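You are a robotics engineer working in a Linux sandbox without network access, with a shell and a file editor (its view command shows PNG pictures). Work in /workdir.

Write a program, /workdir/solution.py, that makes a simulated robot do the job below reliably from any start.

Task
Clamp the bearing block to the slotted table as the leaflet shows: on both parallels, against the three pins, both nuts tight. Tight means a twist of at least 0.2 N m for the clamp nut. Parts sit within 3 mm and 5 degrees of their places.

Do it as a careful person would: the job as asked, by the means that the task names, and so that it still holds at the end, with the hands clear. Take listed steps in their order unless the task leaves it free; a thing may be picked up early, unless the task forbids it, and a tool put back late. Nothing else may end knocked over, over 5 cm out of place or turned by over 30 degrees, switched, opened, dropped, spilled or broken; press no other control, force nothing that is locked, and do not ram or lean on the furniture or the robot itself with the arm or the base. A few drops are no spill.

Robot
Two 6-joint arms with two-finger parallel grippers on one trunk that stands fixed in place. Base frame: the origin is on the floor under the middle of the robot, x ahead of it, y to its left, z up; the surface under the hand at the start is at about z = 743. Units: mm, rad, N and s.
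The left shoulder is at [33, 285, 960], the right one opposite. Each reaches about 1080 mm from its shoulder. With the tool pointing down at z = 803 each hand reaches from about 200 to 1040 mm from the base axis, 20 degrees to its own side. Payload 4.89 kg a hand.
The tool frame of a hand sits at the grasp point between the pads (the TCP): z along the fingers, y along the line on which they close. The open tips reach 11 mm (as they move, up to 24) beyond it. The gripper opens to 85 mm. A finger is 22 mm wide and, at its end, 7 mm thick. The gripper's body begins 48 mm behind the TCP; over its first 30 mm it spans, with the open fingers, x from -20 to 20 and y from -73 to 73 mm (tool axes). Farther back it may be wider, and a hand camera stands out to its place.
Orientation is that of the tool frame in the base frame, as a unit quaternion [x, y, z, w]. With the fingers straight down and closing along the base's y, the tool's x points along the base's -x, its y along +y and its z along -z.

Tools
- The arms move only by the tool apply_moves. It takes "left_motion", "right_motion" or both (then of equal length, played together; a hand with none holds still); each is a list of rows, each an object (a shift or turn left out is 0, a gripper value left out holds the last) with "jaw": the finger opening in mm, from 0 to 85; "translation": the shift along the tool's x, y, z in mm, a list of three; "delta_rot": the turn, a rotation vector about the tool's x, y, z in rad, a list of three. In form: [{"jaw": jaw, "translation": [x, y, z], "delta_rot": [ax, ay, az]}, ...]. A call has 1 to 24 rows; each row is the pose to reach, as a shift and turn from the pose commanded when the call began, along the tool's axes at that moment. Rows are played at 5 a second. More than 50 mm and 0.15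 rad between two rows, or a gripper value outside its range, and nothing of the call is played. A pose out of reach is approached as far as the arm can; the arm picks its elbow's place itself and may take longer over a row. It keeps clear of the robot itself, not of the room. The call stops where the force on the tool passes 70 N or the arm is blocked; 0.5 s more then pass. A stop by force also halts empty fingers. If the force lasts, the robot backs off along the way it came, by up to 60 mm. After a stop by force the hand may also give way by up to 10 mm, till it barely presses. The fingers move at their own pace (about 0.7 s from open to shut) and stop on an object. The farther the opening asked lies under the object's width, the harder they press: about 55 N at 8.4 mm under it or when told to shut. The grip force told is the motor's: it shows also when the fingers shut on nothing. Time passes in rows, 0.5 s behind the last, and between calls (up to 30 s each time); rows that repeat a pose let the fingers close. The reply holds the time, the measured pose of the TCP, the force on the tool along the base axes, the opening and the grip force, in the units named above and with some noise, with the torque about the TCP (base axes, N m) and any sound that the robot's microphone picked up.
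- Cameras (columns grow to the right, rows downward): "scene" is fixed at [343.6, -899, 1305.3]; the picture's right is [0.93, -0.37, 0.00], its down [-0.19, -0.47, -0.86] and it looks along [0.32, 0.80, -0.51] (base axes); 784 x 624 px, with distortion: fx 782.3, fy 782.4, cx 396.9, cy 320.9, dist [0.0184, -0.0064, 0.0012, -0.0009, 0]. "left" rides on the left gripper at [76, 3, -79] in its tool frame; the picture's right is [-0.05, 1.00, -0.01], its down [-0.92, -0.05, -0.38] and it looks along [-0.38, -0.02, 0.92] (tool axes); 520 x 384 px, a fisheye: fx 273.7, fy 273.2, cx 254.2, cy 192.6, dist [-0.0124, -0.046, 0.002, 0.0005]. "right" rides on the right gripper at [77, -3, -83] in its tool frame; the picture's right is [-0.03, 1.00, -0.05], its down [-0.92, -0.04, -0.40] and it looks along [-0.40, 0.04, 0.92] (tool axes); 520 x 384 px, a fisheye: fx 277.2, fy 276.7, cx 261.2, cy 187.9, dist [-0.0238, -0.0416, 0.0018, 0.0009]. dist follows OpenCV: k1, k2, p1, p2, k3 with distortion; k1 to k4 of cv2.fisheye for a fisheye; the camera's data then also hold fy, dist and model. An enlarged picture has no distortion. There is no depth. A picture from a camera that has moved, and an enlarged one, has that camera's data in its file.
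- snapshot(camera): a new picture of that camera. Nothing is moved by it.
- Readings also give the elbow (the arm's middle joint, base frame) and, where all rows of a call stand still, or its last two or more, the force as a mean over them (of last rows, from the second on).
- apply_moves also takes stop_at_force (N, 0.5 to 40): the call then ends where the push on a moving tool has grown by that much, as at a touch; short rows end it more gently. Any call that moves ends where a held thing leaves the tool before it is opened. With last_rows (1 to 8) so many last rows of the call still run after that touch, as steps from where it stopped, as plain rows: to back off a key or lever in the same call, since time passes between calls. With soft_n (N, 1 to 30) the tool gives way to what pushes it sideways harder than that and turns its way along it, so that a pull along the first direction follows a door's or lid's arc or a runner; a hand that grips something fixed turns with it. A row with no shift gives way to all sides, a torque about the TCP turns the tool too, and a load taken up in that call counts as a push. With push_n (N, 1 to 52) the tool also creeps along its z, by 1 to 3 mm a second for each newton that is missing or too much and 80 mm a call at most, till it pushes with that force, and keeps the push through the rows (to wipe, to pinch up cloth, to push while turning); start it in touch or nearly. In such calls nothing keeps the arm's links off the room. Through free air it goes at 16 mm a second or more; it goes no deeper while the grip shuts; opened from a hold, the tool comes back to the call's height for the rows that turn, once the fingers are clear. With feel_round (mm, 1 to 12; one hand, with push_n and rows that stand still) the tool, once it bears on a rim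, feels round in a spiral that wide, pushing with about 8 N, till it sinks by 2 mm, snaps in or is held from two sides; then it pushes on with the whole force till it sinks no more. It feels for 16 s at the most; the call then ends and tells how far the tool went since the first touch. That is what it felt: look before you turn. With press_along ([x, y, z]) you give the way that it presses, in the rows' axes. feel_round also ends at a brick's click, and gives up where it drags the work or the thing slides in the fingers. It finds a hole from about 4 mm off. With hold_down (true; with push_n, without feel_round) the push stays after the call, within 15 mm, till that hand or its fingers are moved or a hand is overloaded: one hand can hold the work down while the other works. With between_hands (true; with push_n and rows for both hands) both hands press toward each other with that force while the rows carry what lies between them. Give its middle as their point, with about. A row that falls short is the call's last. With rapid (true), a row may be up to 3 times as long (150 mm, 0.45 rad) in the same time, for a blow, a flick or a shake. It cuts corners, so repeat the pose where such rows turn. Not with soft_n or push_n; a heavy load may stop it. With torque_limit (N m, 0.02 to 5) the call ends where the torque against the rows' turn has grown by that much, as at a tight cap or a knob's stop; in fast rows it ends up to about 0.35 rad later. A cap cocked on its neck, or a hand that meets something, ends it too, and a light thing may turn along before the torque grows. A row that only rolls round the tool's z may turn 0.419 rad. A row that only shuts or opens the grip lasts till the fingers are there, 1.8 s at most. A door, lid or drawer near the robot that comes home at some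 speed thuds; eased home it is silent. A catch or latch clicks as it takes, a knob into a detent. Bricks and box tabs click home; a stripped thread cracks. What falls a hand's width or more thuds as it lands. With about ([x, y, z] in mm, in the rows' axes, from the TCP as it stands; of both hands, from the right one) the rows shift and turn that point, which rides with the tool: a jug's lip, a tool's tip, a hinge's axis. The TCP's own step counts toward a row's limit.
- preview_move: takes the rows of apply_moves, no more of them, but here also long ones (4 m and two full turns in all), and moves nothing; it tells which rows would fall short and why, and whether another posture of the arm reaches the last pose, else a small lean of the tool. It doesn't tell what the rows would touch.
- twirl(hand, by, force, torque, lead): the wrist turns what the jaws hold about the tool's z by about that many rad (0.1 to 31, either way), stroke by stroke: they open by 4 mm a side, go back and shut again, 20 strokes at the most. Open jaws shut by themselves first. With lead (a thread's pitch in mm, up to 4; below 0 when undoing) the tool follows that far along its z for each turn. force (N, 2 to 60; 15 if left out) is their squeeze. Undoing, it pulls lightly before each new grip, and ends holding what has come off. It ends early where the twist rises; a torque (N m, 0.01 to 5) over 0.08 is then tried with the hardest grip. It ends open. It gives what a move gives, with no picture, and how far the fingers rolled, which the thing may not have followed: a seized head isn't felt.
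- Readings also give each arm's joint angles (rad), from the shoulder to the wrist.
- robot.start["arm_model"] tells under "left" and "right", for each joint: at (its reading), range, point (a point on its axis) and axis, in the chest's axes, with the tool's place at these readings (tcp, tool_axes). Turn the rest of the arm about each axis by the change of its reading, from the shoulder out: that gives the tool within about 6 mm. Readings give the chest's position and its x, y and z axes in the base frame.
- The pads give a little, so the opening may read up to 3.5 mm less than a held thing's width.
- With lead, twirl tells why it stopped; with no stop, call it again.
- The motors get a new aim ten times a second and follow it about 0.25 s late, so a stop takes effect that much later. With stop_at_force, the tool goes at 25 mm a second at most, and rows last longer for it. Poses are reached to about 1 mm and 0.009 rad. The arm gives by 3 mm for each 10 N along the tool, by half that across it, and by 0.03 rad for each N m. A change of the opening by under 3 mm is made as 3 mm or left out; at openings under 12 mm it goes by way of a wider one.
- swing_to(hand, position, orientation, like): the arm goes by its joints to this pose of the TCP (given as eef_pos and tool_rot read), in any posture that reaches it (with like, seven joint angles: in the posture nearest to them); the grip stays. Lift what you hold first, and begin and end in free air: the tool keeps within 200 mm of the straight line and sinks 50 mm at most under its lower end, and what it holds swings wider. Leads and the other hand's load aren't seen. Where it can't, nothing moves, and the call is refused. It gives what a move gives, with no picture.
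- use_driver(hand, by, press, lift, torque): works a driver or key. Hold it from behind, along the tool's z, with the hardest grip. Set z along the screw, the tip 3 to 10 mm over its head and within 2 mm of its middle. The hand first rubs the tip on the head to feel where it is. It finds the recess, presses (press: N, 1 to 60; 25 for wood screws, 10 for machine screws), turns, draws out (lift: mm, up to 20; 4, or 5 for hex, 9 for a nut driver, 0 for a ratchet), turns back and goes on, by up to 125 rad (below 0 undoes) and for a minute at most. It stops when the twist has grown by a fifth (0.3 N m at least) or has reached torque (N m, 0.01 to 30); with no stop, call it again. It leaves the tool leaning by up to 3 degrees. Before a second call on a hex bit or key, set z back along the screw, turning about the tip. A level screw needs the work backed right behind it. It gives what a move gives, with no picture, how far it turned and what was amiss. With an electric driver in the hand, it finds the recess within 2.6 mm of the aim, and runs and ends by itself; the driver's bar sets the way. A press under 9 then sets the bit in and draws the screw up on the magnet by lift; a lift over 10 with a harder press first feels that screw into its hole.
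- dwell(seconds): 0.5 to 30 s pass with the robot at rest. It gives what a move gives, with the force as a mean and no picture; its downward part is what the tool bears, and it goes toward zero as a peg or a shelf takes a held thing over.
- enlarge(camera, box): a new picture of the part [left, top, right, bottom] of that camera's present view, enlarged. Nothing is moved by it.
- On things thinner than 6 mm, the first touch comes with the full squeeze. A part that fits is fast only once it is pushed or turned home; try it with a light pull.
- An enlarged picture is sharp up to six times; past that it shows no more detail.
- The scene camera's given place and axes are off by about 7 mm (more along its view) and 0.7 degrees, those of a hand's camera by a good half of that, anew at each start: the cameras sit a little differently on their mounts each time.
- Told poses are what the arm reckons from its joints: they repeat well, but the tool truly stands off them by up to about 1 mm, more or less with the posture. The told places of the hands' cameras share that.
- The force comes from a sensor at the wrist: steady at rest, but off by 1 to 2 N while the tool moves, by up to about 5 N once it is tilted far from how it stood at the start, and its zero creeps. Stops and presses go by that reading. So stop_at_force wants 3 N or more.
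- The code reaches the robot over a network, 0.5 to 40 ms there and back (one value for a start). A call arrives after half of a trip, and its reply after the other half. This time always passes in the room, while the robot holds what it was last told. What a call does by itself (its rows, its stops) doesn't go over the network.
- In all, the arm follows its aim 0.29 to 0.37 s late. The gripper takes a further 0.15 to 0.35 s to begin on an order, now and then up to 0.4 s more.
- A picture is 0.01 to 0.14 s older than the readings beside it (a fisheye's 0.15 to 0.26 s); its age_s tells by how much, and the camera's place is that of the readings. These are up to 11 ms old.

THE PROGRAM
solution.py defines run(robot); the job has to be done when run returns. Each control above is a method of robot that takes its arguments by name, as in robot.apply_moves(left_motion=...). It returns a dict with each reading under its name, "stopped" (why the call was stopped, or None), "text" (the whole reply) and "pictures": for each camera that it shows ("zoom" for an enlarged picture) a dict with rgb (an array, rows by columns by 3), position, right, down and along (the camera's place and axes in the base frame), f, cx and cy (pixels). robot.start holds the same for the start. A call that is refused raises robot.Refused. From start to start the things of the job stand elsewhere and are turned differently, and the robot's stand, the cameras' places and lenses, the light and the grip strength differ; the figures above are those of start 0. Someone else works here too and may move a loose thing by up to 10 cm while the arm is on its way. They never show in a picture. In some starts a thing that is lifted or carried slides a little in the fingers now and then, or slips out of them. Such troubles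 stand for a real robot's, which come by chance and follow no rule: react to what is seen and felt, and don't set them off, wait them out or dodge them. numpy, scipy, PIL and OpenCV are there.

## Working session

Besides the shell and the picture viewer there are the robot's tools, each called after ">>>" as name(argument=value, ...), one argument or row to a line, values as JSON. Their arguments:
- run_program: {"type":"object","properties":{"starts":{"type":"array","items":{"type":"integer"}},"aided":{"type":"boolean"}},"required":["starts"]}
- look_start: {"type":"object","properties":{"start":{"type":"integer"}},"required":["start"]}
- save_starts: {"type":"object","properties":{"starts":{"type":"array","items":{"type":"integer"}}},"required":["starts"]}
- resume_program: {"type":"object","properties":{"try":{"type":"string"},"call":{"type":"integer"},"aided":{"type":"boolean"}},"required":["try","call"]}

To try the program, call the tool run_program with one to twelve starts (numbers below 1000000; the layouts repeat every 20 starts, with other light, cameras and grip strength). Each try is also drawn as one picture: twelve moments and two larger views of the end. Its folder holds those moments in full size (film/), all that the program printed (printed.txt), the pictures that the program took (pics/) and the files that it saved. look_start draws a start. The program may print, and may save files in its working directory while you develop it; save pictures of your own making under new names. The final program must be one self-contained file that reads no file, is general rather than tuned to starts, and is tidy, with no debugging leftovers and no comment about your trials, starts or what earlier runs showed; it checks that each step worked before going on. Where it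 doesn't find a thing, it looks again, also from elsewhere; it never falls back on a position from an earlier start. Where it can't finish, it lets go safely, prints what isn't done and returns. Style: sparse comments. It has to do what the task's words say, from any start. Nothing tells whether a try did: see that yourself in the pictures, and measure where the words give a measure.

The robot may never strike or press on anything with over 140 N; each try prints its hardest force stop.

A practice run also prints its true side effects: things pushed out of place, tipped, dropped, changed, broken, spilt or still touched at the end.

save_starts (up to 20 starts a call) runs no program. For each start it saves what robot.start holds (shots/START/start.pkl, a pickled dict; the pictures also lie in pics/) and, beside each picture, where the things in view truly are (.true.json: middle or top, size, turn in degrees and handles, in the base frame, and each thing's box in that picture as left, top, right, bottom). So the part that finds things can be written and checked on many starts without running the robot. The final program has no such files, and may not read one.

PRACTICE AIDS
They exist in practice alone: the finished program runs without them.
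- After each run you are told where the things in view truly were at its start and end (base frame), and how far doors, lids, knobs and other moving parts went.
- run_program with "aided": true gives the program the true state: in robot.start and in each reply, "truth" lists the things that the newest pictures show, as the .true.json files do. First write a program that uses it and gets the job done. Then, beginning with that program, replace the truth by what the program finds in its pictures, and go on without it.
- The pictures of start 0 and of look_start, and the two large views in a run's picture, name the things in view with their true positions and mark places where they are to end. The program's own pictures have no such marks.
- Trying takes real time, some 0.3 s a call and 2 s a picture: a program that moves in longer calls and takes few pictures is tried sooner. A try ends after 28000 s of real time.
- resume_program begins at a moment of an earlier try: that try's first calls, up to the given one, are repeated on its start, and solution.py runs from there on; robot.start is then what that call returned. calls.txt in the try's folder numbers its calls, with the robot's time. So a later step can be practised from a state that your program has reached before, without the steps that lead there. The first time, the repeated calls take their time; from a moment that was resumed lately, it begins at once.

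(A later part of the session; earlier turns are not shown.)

```bash
cd /workdir && cat src/g_plan.py; cat dev/log.py
```

```text
# ---------------------------------------------------------------- choosing a grip

AROUND = [np.array([np.sin(a), np.cos(a), 0]) for a in np.radians([0, 90, 30, 150, 60, 120])]
# Per kind: the point that is gripped, the lines to close along, the width, how far the tips pass the point, a cost.
GRIPS = {
    "pin": [((0, 0, 33), [Y], 12, 10, 0), ((0, 0, 37), [Y], 12, 3, 30), ((0, 0, 21), [Z], 41, 3, 40)],
    "bolt": [((0, 0, 56), AROUND[:1], 8, 11, 0), ((0, 0, 56), AROUND[1:], 8, 11, 4), ((0, 0, 30), AROUND, 8, 9, 25),
             ((0, 0, 3), [X], 26, 3, 60), ((0, 0, 3), [Y], 17, 3, 60)],
    "parallel": [((x, 0, 8), [Y], 12, 5, abs(x)) for x in (0, 9, -9, 20, -20, 32, -32)]
                + [((x, 0, 7), [Z], 14, 3, 10 + abs(x)) for x in (0, 25, -25)] + [((0, 0, 7), [X], 80, 3, 20)],
    "block": [((x, 0, 11), [Y], 50, 7, 2 * abs(x)) for x in (0, 7, -7, 15, -15)] + [((0, 0, 10), [Z], 20, 7, 10)],
    "packer": [((-3, 0, 24), [Y, -Y], 26, 12, 0), ((-9, 0, 34), [Y, -Y], 26, 6, 10), ((0, 0, 11), [Y, -Y], 26, 6, 25),
               ((0, 0, 14), [X, -X], 38, 7, 15), ((-13, 0, 39), [X, -X], 12, 2.5, 30)],
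    "strap": [((x, 0, 7), [Y, -Y], 24, 4, abs(x + 3)) for x in (-3, -12, 6, -21, 15)]
             + [((-12, 0, 6), [Z], 12, 8, 10), ((0, 0, 6), [X], 76, 3, 30)],
    "nut": [((0, 0, 9.5), [Y], 28, 5, 0), ((0, 0, 6.5), [Y], 28, 4, 20), ((8, 0, 7), [Z], 14, 3, 40)],
}
# The face that a part is stood on in between, where one move can't set it upright.
HALFWAY = {"pin": X, "bolt": (0, 1, 0.072), "parallel": X, "block": X, "packer": X, "strap": -X, "nut": X}


def lean(T):
    return np.degrees(np.arccos(np.clip(-T[2, 2], -1, 1)))


def grips(kind, scale):
    """The ways to hold a part: their cost, the tool's pose in the part's frame and the width."""
    for point, lines, width, depth, cost in GRIPS[kind]:
        for line, tilt in itertools.product(lines, np.radians(np.arange(0, 360, 7.5))):
            down = X if line[2] else -Z
            T = pose(np.multiply(point, scale))
            T[:3, :3] = np.array([np.cross(line, down), line, down]).T
            for aside, past, extra in ((0, depth, 0), (5, 4, 10), (8, 3, 16), (5, 1, 55), (0, 1, 60)):
                for x in {aside, -aside}:
                    pad = pose((x, 0, past * scale - fingertip(min(width * scale, 85))))
                    yield cost + extra, T @ pose(turn=tilt * Y) @ pad, width * scale


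class Hop:
    """A way to take a part from one pose to another: each with the opening that has room there."""

    def __init__(self, cost, arm, thing, grip, width, start, end):
        self.cost, self.arm, self.thing, self.grip, self.width = cost, arm, thing, grip, width
        (start, self.opening), (self.end, self.release) = start, end
        self.pick = inv(thing.T) @ start @ grip


class Obstacles:
    """Things to keep the hand and the wrist off, and loose points of what is not known."""

    def __init__(self, things, clutter=np.zeros((0, 3))):
        clouds = [thing.points for thing in things] + [clutter]
        self.points = np.vstack(clouds)
        self.owners = np.repeat(np.arange(len(clouds)), [len(cloud) for cloud in clouds])
        self.large = [(i, thing, clouds[i][:, 2].max()) for i, thing in enumerate(things) if thing.shape.radius > 60]
        self.vague = np.array([thing.kind in ("leaflet", "walls") for thing in things] + [False])
        self.tree = spatial.cKDTree(self.points)

    def gaps(self, T, opening, joints):
        """How far the hand at a tool pose and the wrist's joints stay from each thing."""
        hand = Thing("hand", hand_shape(opening), T @ FROM_HAND)
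        gaps, own = np.full(len(self.vague), 99.0), hand.points
        near = np.array(self.tree.query_ball_point(hand.middle, hand.shape.radius + 8), int)
        local = apply(inv(hand.T), self.points[near])
        boxed = ((local > hand.shape.low - 8) & (local < hand.shape.high + 8)).all(1)
        np.minimum.at(gaps, self.owners[near[boxed]], hand.shape.distance(local[boxed]))
        away, nearest = self.tree.query(joints)
        np.minimum.at(gaps, self.owners[nearest], away - 62)
        for i, thing, top in self.large:
            away = thing.distance(np.vstack([joints, own[own[:, 2] < top + 25]]))
            gaps[i] = min(gaps[i], away[:3].min() - 62, away[3:].min(initial=99))
        return gaps - self.vague


class Planner:
    def __init__(self, bench, arms):
        self.bench, self.arms = bench, arms
        self.tall = Obstacles([bench.leaflet, bench.walls])
        self.failed = []

    def headroom(self, arm, T, held=None):
        """How far a travelling hand stays from all that is tall; below zero if out of reach."""
        room = self.tall.gaps(T, 85, arm.posture(T)[3]).min()
        if held:
            room = min(room, self.bench.leaflet.distance(apply(T, held.points)).min())
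        return room if arm.reaches(T) else -99

    def aloft(self, T, held=None):
        """The pose raised until the hand and what it holds pass over all parts."""
        points = apply(T @ FROM_HAND, hand_shape(12).hull)
        if held:
            points = np.vstack([points, apply(T @ held.T, held.shape.hull)])
        return shifted(T, max(0, self.bench.height + 90 * self.bench.scale + 12 - points[:, 2].min()) * Z)

    def route(self, arm, target, held=None):
        """Up and across over all parts, clear of the leaflet; a load goes round the table rather than over it."""
        bench = self.bench
        up, over = (self.aloft(T, held) for T in (arm.aim, target))
        direct = arm.between(up, over, 5, 0.02)
        start, end, home = (apply(inv(bench.table.T), T[:3, 3])[:2] for T in (up, over, arm.rest))
        inward = unit(home - (start + end) / 2)
        ways = [[]] + [[(start + end) / 2 + by * inward] for by in (50, 110, 180)]
        ways += [[start + by * inward, end + by * inward] for by in (60, 130)]
        risk = np.ones(bench.bare.shape, np.float32)
        if held:
            risk += 5 * bench.covered([bench.table], 10) + 3 * bench.covered([bench.table], 45)
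            risk += 3 * bench.covered(bench.others(), 25)
            ring = [(215 * i, y) for i in SIGNS for y in (-150, 0, 140)] + [(end[0], -150), (end[0], 140)]
            ways += [way for n in (1, 2) for way in itertools.permutations(ring, n)]

        def cost(way):
            corners = np.array([start, *way, end])
            cells = (np.linspace(corners[:-1], corners[1:], 50) - bench.cells[0, 0, :2]) / CELL
            return norm(np.diff(corners, axis=0)) @ sample(risk, cells[..., ::-1]).mean(0)

        def stations(way):
            corners = apply(bench.table.T, np.c_[[start, *way, end], np.zeros(len(way) + 2)])
            gone = np.cumsum(norm(np.diff(corners, axis=0)) + 1e-6)
            poses = [direct[round(share * (len(direct) - 1))] for share in gone / gone[-1]]
            return [up] + [shifted(T, (at - T[:3, 3]) * [1, 1, 0]) for T, at in zip(poses, corners[1:])]

        def room(route):
            return min(self.headroom(arm, T, held) for a, b in zip(route, route[1:]) for T in arm.between(a, b, 25))

        wanted = min(20, room([up, up]), room([over, over])) - 1
        routes = [stations(way) for way in sorted(ways, key=cost)]
        return next((route for route in routes if room(route) > wanted), None) or max(routes, key=room)

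    def stance(self, arm, thing, T, grip, width, obstacles):
        """What it costs to hold a part at a pose, and the best opening there."""
        tool, floor, best = T @ grip, self.bench.height, (np.inf, 0)
        if lean(tool) > (3 if thing.kind == "nut" and T[2, 3] > floor + 65 and T[2, 2] > 0.999 else 58):
            return best
        if apply(tool @ FROM_HAND, hand_shape(width).hull)[:, 2].min() < floor + 1.4 or not arm.reaches(tool, 4):
            return best
        _, roll, stretch, joints = arm.posture(tool)
        for opening in np.minimum(width + np.array([16, 10, 6]), 85):
            gaps = obstacles.gaps(tool, opening, joints)
            if gaps.min() > 1.5:
                hand = Thing("hand", hand_shape(opening), grip @ FROM_HAND)
                gaps = np.r_[gaps, hand.distance(thing.shape.points).min()]
            if gaps.min() > 1.5:
                best = min(best, ((np.maximum(7 + 5 * np.r_[obstacles.vague, 0] - gaps, 0) ** 2).sum(), opening))
            if best[0] < 4 or gaps.min() < -4:
                break
        if (best[0] == np.inf or joints[:, 2].min() < floor + 72
                or not arm.reaches(self.aloft(tool, thing.at(inv(grip))), 2)):
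            return np.inf, 0
        strain = 8 * ramp(abs(roll), 1, 3) + 10 * ramp(stretch, arm.length - 200, arm.length)
        tips = fingertip(width) * Z
        failures = sum(norm(apply(P, tips) - apply(tool, tips)) < 7 and abs(P[:, 1] @ tool[:, 1]) > 0.92
                       for P in self.failed)
        return best[0] + lean(tool) + strain + 15 * failures ** 2, best[1]

    def obstacles(self, *left_out):
        return Obstacles(self.bench.others(*left_out), self.bench.clutter)

    def askew(self, thing):
        """Poses that the closing fingers may turn a part into; gripping it so lets the arm reach farther."""
        out = min((thing.middle - arm.base for arm in self.arms), key=norm)
        axis = unit(np.cross(out, Z))
        return [(cost, turned(thing.T, turn, thing.middle))
                for cost, turn in ((30, 0.1 * axis), (50, 0.2 * axis), (50, 0.35 * Z), (50, -0.35 * Z))]

    def hop(self, thing, ends, limit, askew=False):
        """The cheapest way to bring a part to one of the ends, (cost, poses that it passes) each, or None."""
        at_end = self.obstacles(thing)
        at_start = self.obstacles() if askew else at_end
        same = np.array(alike(thing))
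        starts = [(0, thing.T)] + (self.askew(thing) if askew else [])
        starts = [(cost, [T @ S]) for cost, T in starts for S in same]
        ends = [(cost, [T @ S for T in path]) for cost, path in ends for S in same]
        costs = [np.array([cost for cost, _ in side]) for side in (starts, ends)]
        ups = [np.array([path[0][2, :3] for _, path in side]) for side in (starts, ends)]
        options = []
        for cost, grip, width in grips(thing.kind, self.bench.scale):
            leans = [np.degrees(np.arccos(np.clip(-up @ grip[:3, 2], -1, 1))) for up in ups]
            bounds = [c + np.where(angle < 58, angle, np.inf) for c, angle in zip(costs, leans)]
            if width < 82:
                options.append((cost + bounds[0].min() + bounds[1].min(), cost, grip, width, bounds))

        def cheapest(side, obstacles, bounds, budget):
            best = budget, None
            for i in np.argsort(bounds):
                if bounds[i] >= best[0]:
                    break
                extra, path = side[i]
                each, openings = zip(*(self.stance(arm, thing, T, grip, width, obstacles) for T in path))
                if extra + max(each) < best[0]:
                    best = extra + max(each), (path[-1], min(openings))
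            return best

        found = None
        options.sort(key=lambda option: option[0])
        for (least, cost, grip, width, bounds), arm in itertools.product(options, self.arms):
            if least >= limit:
                break
            taking, start = cheapest(starts, at_start, bounds[0], limit - cost - bounds[1].min())
            leaving, end = cheapest(ends, at_end, bounds[1], limit - cost - taking) if start else (0, None)
            if end:
                found = Hop(cost + taking + leaving, arm, thing, grip, width, start, end)
                limit = found.cost - 3
        return found

    def free_spots(self, thing, count=4):
        """Spots of bare bench with room for a part, near the table and within reach of both arms if possible."""
        bench = self.bench
        free = ndimage.binary_closing(bench.bare, np.ones((3, 3))) & ~bench.covered(bench.others(), 0)
        room = cv2.distanceTransform(np.uint8(free), cv2.DIST_L2, 3) * CELL - thing.shape.radius
        grid = apply(bench.table.T, bench.cells)
        farthest = np.max([norm((grid - arm.base)[..., :2]) for arm in self.arms], axis=0)
        cost = np.where(room > 6, 30 * ramp(room, 40, 6) + 0.3 * np.maximum(farthest - 780, 0), np.inf)
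        cost += 0.03 * norm(bench.cells) + 0.3 * np.maximum(560 - grid[..., 0], 0)
        spots = []
        while len(spots) < count and np.isfinite(cost.min()):
            best = np.unravel_index(cost.argmin(), cost.shape)
            spots.append((cost[best], bench.table.T @ pose(bench.cells[best])))
            cost[norm(grid - grid[best]) < 120] = np.inf
        return spots

    def resting_poses(self, thing):
        """Poses on free spots, with their costs: first the upright ones, then those on other faces."""
        spots = self.free_spots(thing)
        for faces in ([-Z], [HALFWAY[thing.kind]], OTHER_FACES[thing.kind]):
            yield [(cost, spot @ flat(0, 0, 0, yaw) @ resting(thing.shape, face)) for cost, spot in spots
                   for face in faces
                   for yaw in np.radians([0] if thing.kind in ROUND and face[2] else np.arange(0, 360, 45))]

    def detour(self, thing):
        """A way to a free spot, with the part set upright there, or else so that the next move can do that."""
        upright, *others = ([(cost, [T]) for cost, T in ends] for ends in self.resting_poses(thing))
        askew = thing.kind not in ROUND or abs(thing.T[2, 2]) < 0.9
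        found = upright and self.hop(thing, upright, 300, askew)
        for ends in others:
            if ends and not found:
                ends = [(cost + 120 * (not self.hop(thing.at(path[0]), upright, 260)), path) for cost, path in ends]
                found = self.hop(thing, ends, 400, askew)
        return found

    def stroke(self, thing):
        """How shut fingertips on a part's top can draw it toward the open: the arm, its pose, the shift; or None."""
        column = thing.middle + np.arange(0, thing.shape.radius, 0.5)[:, None] * Z
        top = column[np.flatnonzero(thing.distance(column) < 0.3)[-1]]
        near, obstacles = self.bench.around(thing), self.obstacles(thing)

        def room(way):
            return sum(min(other.distance(thing.points + share * way + 5 * Z).min(), 20)
                       for other in near for share in (0.3, 0.6, 1)) - 0.1 * way[0]

        headings = np.radians(np.arange(0, 360, 30))
        ways = sorted((apply(flat(0, 0, 0, angle), 25 * X) for angle in headings), key=room, reverse=True)
        for way, slant, arm, spin in itertools.product(ways[:4], (0, 0.3, 0.6, 0.9), self.arms, headings):
            T = attitude(slant * unit(np.cross(top - arm.base, Z)), spin)
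            T = shifted(T, top - fingertip(0) * T[:3, 2])
            if all(arm.reaches(P, 4) and obstacles.gaps(P, 0, arm.posture(P)[3]).min() > -0.5
                   for P in (self.aloft(T), T, shifted(T, way))):
                return arm, T, way
        return None

    def shelf(self, arm, held, width):
        """Where a held part can be put down as it is held, and the opening that lets go of it; or None."""
        obstacles = self.obstacles()
        for ends in self.resting_poses(held):
            for (_, T), S in itertools.product(ends, alike(held)):
                cost, opening = self.stance(arm, held, T @ S, inv(held.T), width, obstacles)
                if cost < 120:
                    return T @ S, opening
        return None


class Place:
    """Where a part belongs. A bolt is set down lead_in away from there; a strap may get a few nudges."""

    def __init__(self, bench, kind, x, y, z):
        yaw = np.pi if x > 0 and kind in ("packer", "strap") else 0
        self.bench, self.kind, self.side = bench, kind, np.sign(x)
        self.T = bench.table.T @ flat(*np.multiply((x, y, z), bench.scale), yaw)
        self.model = Thing(kind, bench.shapes[kind], self.T)
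        self.lead_in = bench.table.T[:3, 0] * self.side * (81 * bench.scale + 2.5)
        self.path = [shifted(self.T, self.lead_in)] * (kind == "bolt") + [self.T]
        self.nudges = 3 if kind == "strap" else 0

    @property
    def thing(self):
        return next((thing for thing in self.bench.things if thing.place is self), None)

    def suits(self, thing, shift, turn):
        """Whether a part sits here to within that shift and turn."""
        if self.kind in ROUND:
            turns = [np.arccos(np.clip((thing.T @ S)[2, 2], -1, 1)) for S in flips(thing)]
        else:
            turns = [norm(rotvec(inv(self.T) @ thing.T @ S)) for S in flips(thing)]
        return norm(thing.middle - self.model.middle) < shift and min(turns) < turn

    def engages(self, thing):
        """Whether a bolt stands in this half of the slot, or a nut on this bolt."""
        x, y, z = apply(inv(self.T), thing.T[:3, 3]) / self.bench.scale
        along = {"bolt": -64 < x * self.side < 80 and z < 3, "nut": abs(x) < 8 and abs(z) < 12}
        return along.get(self.kind, False) and abs(y) < 4 and thing.T[2, 2] > 0.95

    def blockers(self):
        earlier = list(STEPS)[:list(STEPS).index(self.kind) + 1]
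        sweep = [shifted(self.T, share * self.lead_in) for share in np.linspace(0, 1, 1 + 4 * (self.kind == "bolt"))]
        return [thing for T in sweep for thing in self.bench.above(self.model.at(T))
                if not (thing.place and thing.kind in earlier)]


# ======== dev overlay
import pickle, time, sys, traceback
np.set_printoptions(suppress=True, linewidth=200, precision=1, floatmode='fixed')
LIMIT = 2400; LATE = []; LOG = []; EVENTS = []; NCALL = [0]; VIEWS = []; FITS = []; JOB = [None]; T0 = [0]
def log(*a):
    s = ' '.join(str(x) for x in a); LOG.append(s)
    with open('log.txt', 'a') as f: f.write(s + '\n')
def tf(p):
    j = JOB[0]
    return apply(inv(j.bench.table.T), p) if j and j.bench else np.array(p)
class Spy:
    def __init__(self, robot): self.r = robot; self.start = robot.start; self.Refused = robot.Refused
    def __getattr__(self, name):
        def call(**k):
            out = getattr(self.r, name)(**k); NCALL[0] += 1
            if time.time() - T0[0] > LIMIT and not LATE: LATE.append(1); raise Hopeless('practice time is up')
            if name in ('snapshot', 'enlarge'): return out
            hand = k.get('hand') or ('left' if 'left_motion' in k else 'right' if 'right_motion' in k else JOB[0].arm.name)
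            opts = {a: b for a, b in k.items() if not a.endswith('motion') and a != 'hand'}
            st = out['stopped'] or ''
            st0 = st
            if 'changed by as much' in st: st = 'TOUCH'
            if 'torque grew' in st: st = 'TWIST'
            if 'left the tool' in st: st = st[:17] + ' SLIPPED'
            f = sys._getframe(1); names = []
            while f and len(names) < 2:
                if f.f_code.co_name not in ('play', 'move', 'go', 'feel', 'travel', 'w'): names.append(f.f_code.co_name)
                f = f.f_back
            log('#%d' % NCALL[0], '<'.join(names), hand[0], name if name != 'apply_moves' else '', opts.pop('stop_at_force', ''), opts or '', tf(out[hand + '_eef_pos']), 'F', np.array(out[hand + '_force']), 'M%.2f' % out[hand + '_torque'][2], 'o', out[hand + '_opening'], st)
            extra = [l for l in out['text'].split('\n') if l and not l.startswith(('left_', 'right_', 'time', 'chest', 'left joints allow', 'right joints allow')) and 'changed by as much' not in l and l not in st0 and not l.startswith('played')]
            if extra: log('     TEXT', ' | '.join(extra)[:600])
            return out
        return call
_look = Arm.look
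def look(self):
    v = _look(self); v.n = len(VIEWS); VIEWS.append(dict(png=cv2.imencode('.png', v.rgb, [cv2.IMWRITE_PNG_COMPRESSION, 1])[1], told=v.told, focal=v.focal, centre=v.centre, model='fisheye', dist=v.dist, opening=v.opening, arm=v.arm.name, call=NCALL[0])); return v
Arm.look = look
_fit = fit
def fit(views, things, sigma, spans, others=(), frame=None, **k):
    D, score = _fit(views, things, sigma, spans, others, frame, **k)
    f = sys._getframe(1)
    if f.f_code.co_name == 'fitted': f = f.f_back
    while f.f_code.co_name.startswith('<'): f = f.f_back
    name = f.f_code.co_name
    g = f.f_back
    while g.f_code.co_name.startswith('<'): g = g.f_back
    quiet = g.f_code.co_name == 'verify' or name == 'in_hand' and sigma[2] > 0
    if name not in ('identify', 'pins_in', 'sharpened', 'settled') and views and not quiet:
        fr = frame if frame is not None and name != 'sight' else shifted(pose(turn=rotvec(JOB[0].bench.table.T)), frame[:3, 3] if frame is not None else things[0].middle)
        E = inv(fr) @ D @ fr
        log('   fit%d' % len(FITS), name, things[0].kind, 'd', E[:3, 3], 'r', np.degrees(rotvec(E)), 'score %.2f' % score, 'at', tf(apply(D, things[0].middle)) if name == 'locate' else '')
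        v = views[-1]; pts = []
        for t in things:
            m = Match(v, t.shape, D @ t.T, 1, [o for o in others if o is not t])
            pts.append(np.c_[v.project(apply(D @ t.T, m.points)), m.strength * (abs(m.offsets) < 1.2)])
        FITS.append((v.n, name + ' ' + things[0].kind + ' %.2f' % score, np.vstack(pts), [(t.kind, t.T) for t in things], D))
    return D, score
def tell(t): return '%s %s up%.2f %.2f' % (t.kind, tf(t.middle).round().astype(int), t.T[2, 2], t.score)
def event(name, views, extra):
    j = JOB[0]; EVENTS.append((name, [v.n for v in views], [(t.kind, t.T, j.places.index(t.place) if t.place else None) for t in j.bench.things], extra))
_hull = Hull.__init__
def hull(self, bench, views, middle, reach, earlier=(), shown=()):
    event('hull', views, (middle, reach, [v.n for v in earlier], [i for i, t in enumerate(bench.others()) if t in shown]))
    self.t0 = time.process_time(); _hull(self, bench, views, middle, reach, earlier, shown)
Hull.__init__ = hull
_find = Hull.find
def find(self, kind):
    t = _find(self, kind); log('HULL e%d' % (len(EVENTS) - 1), kind, '%.0fs' % (time.process_time() - self.t0), tell(t) if t else None); return t
Hull.find = find
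_verify = Job.verify
def verify(self, views, thing):
    if not EVENTS or EVENTS[-1][0] != 'verify' or EVENTS[-1][1][0] != views[0].n: event('verify', views, None); log('INSPECT e%d' % (len(EVENTS) - 1))
    p = thing.place; T = thing.T; _verify(self, views, thing)
    log('   VERIFY', thing.kind, (tf(thing.middle) - tf(p.model.middle))[:2] if p else tf(thing.middle), '%.1f' % np.degrees(wrap(heading(thing.T[:3, 0]) - heading(self.bench.table.T[:3, 0]), np.pi) * (thing.kind not in ROUND)), 'v%d%%' % (100 * np.mean([Match(view, thing.shape, thing.T, 1, self.screens(thing)).share for view in views])), 's%.2f' % (thing.score * (thing.T is not T)),
        'GONE' if thing not in self.bench.things else 'OFF' if p and not thing.place else '')
Job.verify = verify
_hop = Planner.hop
def hop_(self, thing, ends, *a):
    t0 = time.process_time(); h = _hop(self, thing, ends, *a); t0 = time.process_time() - t0
    if t0 > 5: log('SLOWHOP', thing.kind, len(ends), '%.0fs' % t0, bool(h))
    return h
Planner.hop = hop_
_mw = Job.make_way
def make_way(self, things, places):
    event('way', [], (self.bench.clutter, np.packbits(self.bench.bare))); log('MAKEWAY e%d' % (len(EVENTS) - 1)); return _mw(self, things, places)
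Job.make_way = make_way
_detect = Bench.detect
def detect(self, *a, **k):
    JOB[0].bench = self; before = list(self.things); event('detect', a[0], a[1:]); t0 = time.process_time(); _detect(self, *a, **k)
    if not before: log('TABLE', 'scale %.3f' % self.scale, self.table.T[:3, 3], 'yaw %.1f' % np.degrees(heading(self.table.T[:3, 0])))
    log('DETECT e%d' % (len(EVENTS) - 1), '%.0fs' % (time.process_time() - t0), '; '.join(tell(t) for t in self.things if t not in before), 'missing', self.missing())
Bench.detect = detect
_take = Job.take
def take(self, hop):
    log('TAKE', hop.thing.kind, hop.arm.name, 'cost %.0f' % hop.cost, tf(hop.thing.middle), '->', tf(hop.end[:3, 3]), 'lean %.0f/%.0f' % (lean(hop.thing.T @ hop.pick), lean(hop.end @ hop.grip)), 'open %.0f/%.0f' % (hop.opening, hop.release), 't=%.0f' % (time.time() - T0[0]))
    return _take(self, hop)
Job.take = take
_ch = Job.check_hold
def check_hold(self, view):
    old = self.held; slid = _ch(self, view)
    if slid: log('   HOLD', self.held.kind, (self.held.middle - old.middle), np.degrees(rotvec(self.held.T @ inv(old.T))), 's%.2f' % self.held.score)
    return slid
Job.check_hold = check_hold
_rec = Job.recover
def recover(self, trouble):
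    if trouble: log('TROUBLE', trouble)
    return _rec(self, trouble)
Job.recover = recover
_mount = Job.mount
def mount(self, hop, p):
    _mount(self, hop, p)
    log('PLACED', p.kind, (tf(p.thing.middle) - tf(p.model.middle))[:2], '' if p.kind in ROUND else '%.1f' % np.degrees(wrap(heading(p.thing.T[:3, 0]) - heading(p.T[:3, 0]), np.pi)), 's%.2f' % p.thing.score)
Job.mount = mount
_init = Job.__init__
def init(self, robot):
    _init(self, robot); JOB[0] = self
Job.__init__ = init
_run = run
def run(robot):
    T0[0] = time.time(); NCALL[0] = 0; JOB[0] = None
    for l in (LATE, LOG, VIEWS, FITS, EVENTS): l.clear()
    try:
        _run(Spy(robot))
    except BaseException:
        log(traceback.format_exc()); print(traceback.format_exc()[-700:])
    j = JOB[0]
    pickle.dump(dict(views=VIEWS, fits=FITS, events=EVENTS,
                     arms={a.name: (a.fix, a.bias, a.mount) for a in j.arms}, start={k: v for k, v in robot.start.items()},
                     bench=j.bench and (j.bench.table.T, j.bench.scale, j.bench.leaflet.T, [(t.kind, t.T) for t in j.bench.things])), open('dev.pkl', 'wb'))
    print('calls', NCALL[0], 'pics', len(VIEWS), 'real %.0f' % (time.time() - T0[0]))
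```

```bash
cd /workdir && cat src/d_arm.py && grep -n "def burden" -A14 src/f_detect.py && grep -n "def above" -A12 src/f_detect.py && grep -n "def alike" -B12 -A12 src/b_parts.py && grep -n -E "nudge_strap" runs/032_start*/log.txt | cut -c1-200 | head -30
```

```text
# ---------------------------------------------------------------- arms

class Trouble(Exception):
    """A step did not work."""


class Dropped(Trouble):
    """The part left the fingers."""


class Mislaid(Trouble):
    """A part is not where it was thought to be."""

    def __init__(self, message, thing):
        super().__init__(message)
        self.thing = thing


class Hopeless(Exception):
    """The job can't be finished."""


def attitude(lean, spin):
    """The tool's orientation: spun about the vertical from DOWN, then leant by a rotation vector."""
    return pose(turn=lean) @ pose(turn=spin * Z) @ DOWN


def lean_and_spin(T):
    lean = swing(-Z, T[:3, 2])
    return lean, heading((pose(turn=-lean) @ T @ DOWN)[:3, 0])


class Arm:
    """One arm. Poses are those it tells plus bias, so that both arms agree on where the table is."""

    def __init__(self, robot, name):
        self.robot, self.name, self.reading = robot, name, robot.start
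        self.side = 1 if name == "left" else -1
        self.bias, self.fix, self.mounts = np.zeros(3), np.eye(4), []
        self.gripped = 0.0
        self.aim = self.tool
        self.note_mount(robot.start["pictures"][name])
        model = robot.start["arm_model"][name]
        point, axis = np.array(model["point"]), np.array(model["axis"])
        self.base = point[0] + robot.start["chest position"]
        self.offset = (point[5] - point[0]) @ axis[1]
        self.length = sum(norm(np.cross(point[b] - point[a], axis[1])) for a, b in ((1, 3), (3, 4)))
        self.wrist_link = abs((point[6] - point[4]) @ axis[5])
        self.hand_length = abs((model["tcp"] - point[5]) @ axis[6])
        self.roll_sign = np.sign(axis[6] @ self.aim[:3, 2])
        self.rest = shifted(DOWN, self.base + [290, -120 * self.side, 90])

    @property
    def tool(self):
        turn = Rotation.from_quat(self.reading[self.name + "_tool_rot"]).as_rotvec()
        return pose(self.reading[self.name + "_eef_pos"] + self.bias, turn)

    @property
    def opening(self):
        return self.reading[self.name + "_opening"]

    @property
    def twist(self):
        return self.reading[self.name + "_torque"][2]

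    @property
    def roll(self):
        return self.roll_sign * self.reading[self.name + "_joint angles"][-1]

    def posture(self, T):
        """For a tool pose: the shoulder's bearing, the wrist's roll, the arm's stretch, the wrist's joints."""
        wrist = T[:3, 3] - self.hand_length * T[:3, 2]
        out = wrist - self.base
        bearing = heading(out) - np.arcsin(np.clip(self.offset / norm(out[:2]), -1, 1))
        across = np.array([-np.sin(bearing), np.cos(bearing), 0])
        link = unit(np.cross(T[:3, 2], across))
        middle = wrist - self.wrist_link * link
        inner = middle - self.offset * across
        roll = np.arctan2(-link @ T[:3, 1], -link @ T[:3, 0])
        return bearing, roll, norm(inner - self.base), np.array([wrist, middle, inner])

    def reaches(self, T, spare=0.0):
        _, roll, stretch, joints = self.posture(T)
        idle_hand = self.rest[:2, 3] * [1, -1]
        return (abs(roll) < 2.95 - spare / 100 and 260 < stretch < self.length - 8 - spare
                and norm(np.vstack([joints, T[:3, 3]])[:, :2] - idle_hand).min() > 210 + spare)

    def between(self, start, end, step=45.0, turn=0.14):
        """Poses from start to end, spinning the way round that the wrist allows."""
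        (lean0, spin0), (lean1, spin1) = lean_and_spin(start), lean_and_spin(end)
        by_joints = sum(self.posture(end)[:2]) - sum(self.posture(start)[:2])
        spin = by_joints + wrap(spin1 - spin0 - by_joints)
        shift = end[:3, 3] - start[:3, 3]
        n = int(max(norm(shift) / step, (abs(spin) + norm(lean1 - lean0)) / turn)) + 1
        return [shifted(attitude(lean0 + f * (lean1 - lean0), spin0 + f * spin), start[:3, 3] + f * shift)
                for f in np.arange(1, n + 1) / n]

    def play(self, poses, jaw=None, **options):
        """Plays the poses as rows; returns why that was stopped, or None."""
        for first in range(0, len(poses), 24):
            batch = poses[first:first + 24]
            rows = [{"translation": D[:3, 3].tolist(), "delta_rot": rotvec(D).tolist()}
                    for D in (inv(self.aim) @ T for T in batch)]
            if jaw is not None:
                rows[0]["jaw"] = float(np.clip(jaw, 0, 85))
            try:
                self.reading = self.robot.apply_moves(**{self.name + "_motion": rows}, **options)
            except self.robot.Refused as refusal:
                raise Trouble(f"a move was refused: {refusal}") from None
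            stopped = self.reading["stopped"]
            self.aim = self.tool if stopped else batch[-1]
            if "left the tool" in (stopped or "") or self.opening < self.gripped - 5:
                self.gripped = 0.0
                raise Dropped("a part slipped out of the fingers")
            if stopped:
                return stopped
        return None

    def move(self, stations, jaw=None, step=45.0, **options):
        """Goes by the stations. The arm has a dead band, so one reading corrects the aim only in part."""
        poses = []
        for start, end in zip([self.aim] + list(stations), stations):
            poses += self.between(start, end, step)
        stopped = self.play(poses + poses[-1:] * 2, jaw, **options)
        error = inv(self.aim) @ self.tool
        far = norm(error[:3, 3]) > 1.5 or norm(rotvec(error)) > 0.015
        self.aim = self.tool if far else self.aim @ pose(0.6 * error[:3, 3], 0.4 * rotvec(error))
        return stopped or ("it fell short" if norm(error[:3, 3]) > 8 else None)

    def go(self, *stations, jaw=None, step=45.0):
        stopped = self.move(stations, jaw, step)
        if stopped:
            raise Trouble(f"the {self.name} arm did not get there: {stopped}")

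    def feel(self, target, force, step=2.0):
        """A slow move that ends at a touch; tells whether it did."""
        return bool(self.move([target], None, step, stop_at_force=force))

    def screw(self, angle, lead=0.0, step=0.4, about=None, **options):
        """Turns the tool clockwise, seen from above, and sinks by the lead for each turn."""
        axis = self.aim[:3, 2] if about is None else -Z
        angles = np.linspace(0, angle, int(abs(angle) / step) + 2)[1:]
        return self.play([shifted(turned(self.aim, a * axis, about), -lead * a / (2 * np.pi) * Z) for a in angles],
                         **options)

    def set_jaw(self, opening):
        self.gripped = 0.0
        self.play([self.aim] * 3, opening)

    def grip(self, width):
        """Shuts the fingers; tells whether they hold something that wide."""
        self.set_jaw(0)
        self.gripped = width if abs(self.opening - width) < 4 else 0.0
        return self.gripped > 0

    def note_mount(self, picture):
        told = np.eye(4)
        told[:3] = np.array([picture[key] for key in ("right", "down", "along", "position")]).T
        self.mounts.append(inv(self.tool) @ shifted(told, self.bias))
        mean = np.mean(self.mounts, axis=0)
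        self.mount = pose(mean[:3, 3], rotvec(mean))

    def look(self):
        picture = self.robot.snapshot(camera=self.name)["pictures"][self.name]
        self.note_mount(picture)
        return View(picture, self)
119:    def burden(self, thing):
120-        return [other for other in self.above(thing) if other.middle[2] > thing.middle[2]
121-                and not (other.place and other.kind in ("pin", "bolt"))]
122-
123-    def settled(self, views, thing):
124-        """The part laid onto a level surface, if it nearly lies so; a round one gets its y axis level."""
125-        T, shape = thing.T, thing.shape
126-        if thing.kind in ROUND:
127-            T = T @ flat(0, 0, 0, heading(-T[2]))
128-        for S, face in itertools.product(flips(thing), [-Z] + OTHER_FACES[thing.kind]):
129-            tilt = swing((T @ S)[:3, :3] @ unit(np.array(face, float)), -Z)
130-            level = thing.at(turned(T @ S, tilt, thing.middle))
131-            gaps = self.height + self.scale * np.array([0, LEDGE, TOP, 42, 62]) - level.points[:, 2].min()
132-            if norm(tilt) < 0.1 and abs(gaps).min() < 1.5:
133-                level.T = shifted(level.T, min(gaps, key=abs) * Z)
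113:    def above(self, thing):
114-        """The parts that a part would meet on its way straight up."""
115-        raised = [thing.at(shifted(thing.T, z * Z)) for z in (2, 8, 16, 26, 38, 50)]
116-        return [other for other in self.around(thing, 50)
117-                if other.kind in STEPS and any(other.overlaps(ghost) for ghost in raised)]
118-
119-    def burden(self, thing):
120-        return [other for other in self.above(thing) if other.middle[2] > thing.middle[2]
121-                and not (other.place and other.kind in ("pin", "bolt"))]
122-
123-    def settled(self, views, thing):
124-        """The part laid onto a level surface, if it nearly lies so; a round one gets its y axis level."""
125-        T, shape = thing.T, thing.shape
98-    def hides(self, eye, points, grow=-0.05):
99-        toward = self.middle - eye
100-        hidden = (unit(points - eye) @ toward) ** 2 > toward @ toward - (self.shape.radius + grow) ** 2
101-        if hidden.any():
102-            hidden[hidden] = self.shape.hides(apply(inv(self.T), eye), apply(inv(self.T), points[hidden]), grow)
103-        return hidden
104-
105-
106-def flips(thing):
107-    return [np.eye(4)] + [turned(np.eye(4), np.pi * axis, thing.shape.middle) for axis in SAME.get(thing.kind, [])]
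108-
109-
110:def alike(thing):
111-    """The moves, in its own frame, that leave a part as it was."""
112-    spins = np.radians(np.arange(0, 360, 20)) if thing.kind in ROUND else [0]
113-    return [flip @ flat(0, 0, 0, spin) for flip in flips(thing) for spin in spins]
114-
115-
116-class Veil:
117-    """Keeps the edge points that a test picks out of a fit."""
118-
119-    def __init__(self, test):
120-        self.test = test
121-
122-    def hides(self, eye, points):
runs/032_start67/log.txt:597:#459 nudge_strap<shift_nut l  16  [-79.8   0.1  92.1] F [-0.1 -0.1  0.1] M-0.03 o 29.2 
runs/032_start67/log.txt:599:#461 let_go<nudge_strap l    [-79.6   0.6 125.3] F [ 0.0 -0.1 -0.2] M-0.02 o 41.6 
runs/032_start67/log.txt:812:#618 nudge_strap<shift_nut l  16  [79.1 -0.5 90.5] F [-0.3  0.2 -0.2] M-0.02 o 29.2 
runs/032_start67/log.txt:814:#620 let_go<nudge_strap l    [ 79.2  -0.3 124.9] F [-0.3 -0.2 -0.9] M-0.01 o 41.6 
runs/032_start67/log.txt:926:#695 nudge_strap<shift_nut l  16  [79.0  0.2 90.5] F [-0.3  0.4 -0.1] M-0.02 o 29.2 
runs/032_start67/log.txt:928:#697 let_go<nudge_strap l    [ 79.1   0.0 125.4] F [-0.5  0.7 -0.8] M-0.02 o 42.1 
runs/032_start67/log.txt:1028:#773 nudge_strap<shift_nut l  16  [80.1  0.1 90.2] F [-0.7  1.3 -0.2] M-0.02 o 29.2 
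runs/032_start67/log.txt:1030:#775 let_go<nudge_strap l    [ 79.8  -0.2 125.5] F [-0.8  0.7 -0.7] M-0.03 o 42.1 
runs/032_start68/log.txt:605:#464 nudge_strap<shift_nut l  16  [-73.0  -0.5  86.1] F [ 0.5 -0.2  0.0] M0.00 o 26.5 
runs/032_start68/log.txt:607:#466 let_go<nudge_strap l    [-73.0  -0.7 118.7] F [ 0.4 -0.2 -0.2] M-0.02 o 38.9 
runs/032_start68/log.txt:793:#605 nudge_strap<shift_nut r  16  [72.1  0.0 87.0] F [2.6 0.1 0.9] M-0.03 o 26.5 
runs/032_start68/log.txt:795:#607 let_go<nudge_strap r    [ 72.4   0.5 119.0] F [2.8 0.2 0.7] M-0.04 o 38.9 
runs/032_start68/log.txt:909:#684 nudge_strap<shift_nut r  16  [73.1  0.2 87.3] F [1.7 0.9 1.0] M-0.04 o 26.5 
runs/032_start68/log.txt:911:#686 let_go<nudge_strap r    [ 72.9  -0.0 118.7] F [ 2.5  0.4 -0.3] M-0.04 o 38.9 
runs/032_start68/log.txt:1022:#760 nudge_strap<shift_nut r  16  [73.2  0.2 86.3] F [2.1 0.7 0.4] M-0.05 o 26.5 
runs/032_start68/log.txt:1024:#762 let_go<nudge_strap r    [ 73.0  -0.0 119.1] F [2.7 0.2 0.1] M-0.05 o 38.9 
runs/032_start78/log.txt:788:#616 nudge_strap<shift_nut r  16  [-78.0   1.1  89.6] F [ 0.8 -0.4 -0.9] M-0.02 o 28.4 
runs/032_start78/log.txt:790:#618 let_go<nudge_strap r    [-77.8   0.7 124.2] F [ 0.7 -1.1 -1.8] M-0.05 o 41.5 
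runs/032_start78/log.txt:917:#708 nudge_strap<shift_nut r  16  [78.4  0.5 91.6] F [ 0.8 -1.2 -0.6] M-0.03 o 28.7 
runs/032_start78/log.txt:919:#710 let_go<nudge_strap r    [ 78.8   0.4 124.6] F [ 1.1 -1.3 -1.4] M-0.04 o 41.5 
runs/032_start78/log.txt:1042:#796 nudge_strap<shift_nut r  16  [78.4  0.4 91.7] F [ 1.0 -1.1 -0.9] M0.00 o 28.7 
runs/032_start78/log.txt:1044:#798 let_go<nudge_strap r    [ 78.3   0.6 124.6] F [ 0.7 -1.2 -0.7] M-0.04 o 40.9 
runs/032_start78/log.txt:1163:#880 nudge_strap<shift_nut r  16  [78.6  0.7 92.3] F [ 1.7 -1.2  2.0] M-0.03 o 28.7 
runs/032_start78/log.txt:1165:#882 let_go<nudge_strap r    [ 78.8   0.7 123.7] F [ 1.6 -1.3 -0.8] M-0.03 o 41.5 
runs/032_start83/log.txt:746:#570 nudge_strap<shift_nut r  16  [71.6  0.3 86.3] F [-2.1 -0.3 -0.3] M-0.01 o 26.4 
runs/032_start83/log.txt:748:#572 let_go<nudge_strap r    [ 72.1   0.5 118.1] F [ 0.2 -0.9 -0.5] M-0.03 o 38.7 
```

```bash
cd /workdir && cat src/b_parts.py | sed -n 1,160p; cat dev/rep.py; cat dev/strap.py
```

```text
# ---------------------------------------------------------------- the set-up, in mm at scale 1
# Table axes: x to the robot's right along the slots, y away from it, z up from the bench.

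LEDGE, UNDERCUT, TOP = 13, 20.5, 28
HOLES = ((-51, 19), (-28, 31), (28, 31))
PITCH = 1.25
SIGNS = (1, -1)
# The leaflet's steps, and where the foot of each part belongs.
STEPS = {"pin": [(x, y, LEDGE) for x, y in HOLES],
         "bolt": [(64 * i, 0, LEDGE) for i in SIGNS],
         "parallel": [(0, 16 * i, TOP) for i in SIGNS],
         "block": [(0, 0, 42)],
         "packer": [(105 * i, 0, TOP) for i in SIGNS],
         "strap": [(72 * i, 0, 62) for i in SIGNS],
         "nut": [(64 * i, 0, 74) for i in SIGNS]}


def blunt(a, b, cut=1.8):
    return np.array([[a, cut - b], [a, b - cut], [a - cut, b], [cut - a, b],
                     [-a, b - cut], [-a, cut - b], [cut - a, -b], [a - cut, -b]])


def table_shape(scale, detailed=True):
    prisms = [(rect(-154, 154, -75, 75), 0, LEDGE)]
    prisms += [(rect(i * 80, i * 110, j * 75, j * 97), 0, 8) for i in SIGNS for j in SIGNS]
    if not detailed:
        return Shape(prisms + [(rect(-132, 132, -75, 75), LEDGE, TOP)], (), scale, 4)
    for j in SIGNS:
        prisms += [(rect(-132, 132, j * a, j * b), UNDERCUT, TOP) for a, b in ((5.3, 46.7), (57.2, 75))]
        prisms += [(rect(-132, 132, j * a, j * b), LEDGE, UNDERCUT) for a, b in ((9.7, 42.3), (61.7, 75))]
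        prisms += [(disc(5.5, i * 95, j * 87, sides=12), 8, 15) for i in SIGNS]
    return Shape(prisms, [(disc(6.3, x, y), TOP, 1) for x, y in HOLES], scale, 4)


def through(outlines, height):
    return [(outline, z, facing) for outline in outlines for z, facing in ((0, -1), (height, 1))]


STRAP = np.array([[-38, -12], [27, -12], [38, -7], [38, 7], [27, 12], [-38, 12]], float)
DRAWINGS = {
    "pin": ([(disc(5.95), 0.4, 41.6)], []),
    "bolt": ([(blunt(13, 8.4), 0, 6.5), (disc(3.95), 6.5, 68.2)], []),
    "parallel": ([(rect(-40, 40, -6, 6), 0, 14)], []),
    "block": ([(blunt(45, 25), 0, 20)],
              through([disc(13.1)] + [disc(3.3, 23 * i, 15 * j, sides=12) for i in SIGNS for j in SIGNS], 20)),
    "packer": ([(rect(a, b, -13, 13), 0, h) for a, b, h in ((-19, -7, 44), (-7, 7, 34), (7, 19, 22))], []),
    "strap": ([(STRAP, 0, 12)], through([disc(4.5, 6, 0, 11.6)], 12)),
    "nut": ([(disc(11), 0, 4), (disc(13.8), 4, 14)], through([disc(4.6)], 14)),
    "small nut": ([(disc(9), 0, 4), (disc(11.2), 4, 13)], through([disc(3.7)], 13)),
    "dowel block": ([(blunt(65, 22), 0, 22)], [(disc(6.5, x), 22, 1) for x in (-45, 0, 45)]),
}
ROUND = ("pin", "nut", "small nut")
# The half turns that leave a part as it was, and the faces it can lie on, as directions that then point down.
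SAME = {"pin": [X], "bolt": [Z], "parallel": [X, Y, Z], "block": [X, Y, Z], "strap": [X], "dowel block": [Z]}
OTHER_FACES = {"pin": [X], "bolt": [(0, 1, 0.072), (1, 0, 0.147)], "parallel": [Y], "block": [Y], "strap": [Y],
               "packer": [Y, -Y, -X, (0.66, 0, 0.75)], "nut": [Z, X]}
SHEET = Shape([(rect(-210, 210, 0, 297), -1, 0)], spacing=8)
SHEET_LEAN = pose((0, 0, 4), np.radians(60) * X)
STAND = Shape([(np.array([[0, 0], [195, 0], [195, 262], [148, 262]], float), -211, 211)], spacing=10)
# What bounds the room over the bench that the table is bolted to.
WALLS = Shape([(rect(-740, -640, -900, 540), 0, 900), (rect(-640, 1100, 440, 540), 0, 900),
               (rect(620, 1100, 190, 440), 0, 270)], spacing=400)


def resting(shape, face):
    """The pose in which a shape lies on that face, its middle over the origin."""
    face = unit(np.array(face, float))
    T = pose(turn=np.pi * X if face[2] > 0.999 else swing(face, -Z))
    corners = apply(T, np.vstack(shape.corners))
    return shifted(T, -np.r_[(corners.min(0) + corners.max(0))[:2] / 2, corners[:, 2].min()])


class Thing:
    """A shape at a pose. score: the share of its edges that was seen; place: where it has been fitted."""

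    def __init__(self, kind, shape, T, score=0.0):
        self.kind, self.shape, self.T, self.score, self.place = kind, shape, T, score, None

    def at(self, T):
        return Thing(self.kind, self.shape, T)

    @property
    def middle(self):
        return apply(self.T, self.shape.middle)

    @property
    def points(self):
        return apply(self.T, self.shape.points)

    def distance(self, points):
        return self.shape.distance(apply(inv(self.T), points))

    def overlaps(self, other, depth=1.0):
        return min(self.distance(other.points).min(), other.distance(self.points).min()) < -depth

    def hides(self, eye, points, grow=-0.05):
        toward = self.middle - eye
        hidden = (unit(points - eye) @ toward) ** 2 > toward @ toward - (self.shape.radius + grow) ** 2
        if hidden.any():
            hidden[hidden] = self.shape.hides(apply(inv(self.T), eye), apply(inv(self.T), points[hidden]), grow)
        return hidden


def flips(thing):
    return [np.eye(4)] + [turned(np.eye(4), np.pi * axis, thing.shape.middle) for axis in SAME.get(thing.kind, [])]


def alike(thing):
    """The moves, in its own frame, that leave a part as it was."""
    spins = np.radians(np.arange(0, 360, 20)) if thing.kind in ROUND else [0]
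    return [flip @ flat(0, 0, 0, spin) for flip in flips(thing) for spin in spins]


class Veil:
    """Keeps the edge points that a test picks out of a fit."""

    def __init__(self, test):
        self.test = test

    def hides(self, eye, points):
        return self.test(points)


# ---------------------------------------------------------------- the gripper

FROM_HAND = np.eye(4)[[2, 0, 1, 3]]
PALM = np.array(list(itertools.product((-35, 35), (-66, -100), (-20, 24))))
HANDS = {}


def fingertip(opening):
    """How far the tips reach beyond the TCP."""
    return np.sqrt(57.5 ** 2 - (opening - 11) ** 2 / 4) - 33.1


def bar(a, b, half):
    a, b = np.array(a), np.array(b)
    side = unit(b - a)[::-1] * [half, -half]
    return [a + side, b + side, b - side, a - side]


def hand_shape(opening):
    """Outlines in the tool's (y, z), drawn out along its x; FROM_HAND takes them to the tool frame."""
    opening = round(opening)
    if opening not in HANDS:
        tip = np.array([opening / 2, fingertip(opening)])
        finger = [(tip + rect(0, 7, -38, 0), 11),
                  (tip + [[2, -2], [9.5, -2], [15, -35], [2, -35]], 8),
                  (tip + [[1, -38], [16, -33], [32, -46], [32, -57], [1, -52]], 14),
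                  (bar(tip + [7.5, -42], [13, -78], 7), 19.5),
                  (bar(tip + [26, -51], [55 + 0.1 * opening, -62 - 0.3 * opening], 8), 14),
                  (rect(30, 73, -95, -58), 14)]
        pieces = [(np.array(outline) * [side, 1], -half, half) for outline, half in finger for side in SIGNS]
        pieces += [(rect(-30, 30, -80, -48), -20, 20), (rect(-40, 40, -200, -62), -38, 38),
                   (rect(-20, 20, -125, -60), 56, 100), (rect(-18, 18, -130, -70), -62, -38)]
        HANDS[opening] = Shape([(cv2.convexHull(np.float32(outline))[:, 0].astype(float), low, high)
                                for outline, low, high in pieces], spacing=15)
    return HANDS[opening]
import sys,glob,re
for run in sorted(glob.glob('/workdir/runs/%s*'%sys.argv[1]),key=lambda r:int(r.split('start')[1])):
    L=[re.sub(r' +',' ',l.strip()).replace('[ ','[') for l in open(run+'/log.txt')]
    out=[]; last=''; tw=[]; fin=[]; nd=0
    for i,l in enumerate(L):
        if l.startswith('TAKE'):
            last=l.split()[1]
            if any(m.startswith('MAKEWAY') for m in L[i-3:i]): out.append('%d:aside %s'%(i,l[5:].split(' open')[0]))
        if 'SLIPPED' in l: out.append('SLIP %s %s %s'%(last,l.split()[0],re.search(r'\[.*?\]',l)[0]))
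        elif l.startswith('TROUBLE') and 'slipped' not in l: out.append('%d:%s'%(i,l[8:110]))
        elif l.startswith('#') and 'stopped' in l and 'feel_round' not in l: out.append(l[:170])
        elif l.startswith('TEXT'): out.append('%d:%s %s'%(i,last,l[5:100]))
        elif l.startswith(('HOLD','HULL','SLOWHOP','INJECT')) or 'Error' in l or l.endswith(('GONE','OFF')): out.append('%d:%s'%(i,l[:150]))
        elif l.startswith('DETECT'):
            if nd or not l.endswith('[]'): out.append(l if len(l)<130 else l[:14]+'..'+l[-60:])
            nd+=1
        elif l.startswith('PLACED nut'): tw+=[re.search(r'M(\S+)',m)[1] for m in L[:i] if 'tighten' in m and m.startswith('#')][-1:]
        if l.startswith('INSPECT'): fin=[]
        if l.startswith('VERIFY'):
            x=[float(v) for v in re.findall(r'-?\d+\.\d+',l)]; fin.append((l.split()[1][:3],(x[0]**2+x[1]**2)**.5,x[-2],x[-1]))
    print(run.split('/')[-1],'seen',len(fin),'max',' '.join('%s%.1f/%.1f°'%w[:3] for w in fin if w[1]>1.3 or abs(w[2])>2),'low',' '.join('%s%.2f'%(w[0],w[3]) for w in fin if 0<w[3]<.55),'twist',*tw)
    for o in out[:int(sys.argv[2]) if sys.argv[2:] else 12]: print('  ',o)
import sys,glob,re,numpy as np
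def vec(l,k=0): return np.array([float(x) for x in re.findall(r'\[(.*?)\]',l)[k].split()])
for run in sorted(sum((glob.glob('runs/%s*/log.txt'%a) for a in sys.argv[1:]),[])):
    L=[l.strip() for l in open(run)]
    t=[i for i,l in enumerate(L) if l.startswith('TAKE nut')]
    if not t: continue
    pre=[vec(l) for l in L[:t[0]] if l.startswith('VERIFY strap')][-2:]
    post=[vec(l) for l in L[t[-1]:] if l.startswith('VERIFY strap')][-2:]
    sh=[]
    for i,l in enumerate(L):
        if 'centre_nut<shift_nut' in l: sh.append('%+d:%.1f'%(np.sign(vec(l)[0]),(vec(l)-vec(L[i-1]))[0]))
    if len(pre)==len(post)==2: print(run.split('/')[1],'pre',[p[0] for p in np.array(pre).tolist()],'post',[p[0] for p in np.array(post).tolist()],'shifts',sh)
```

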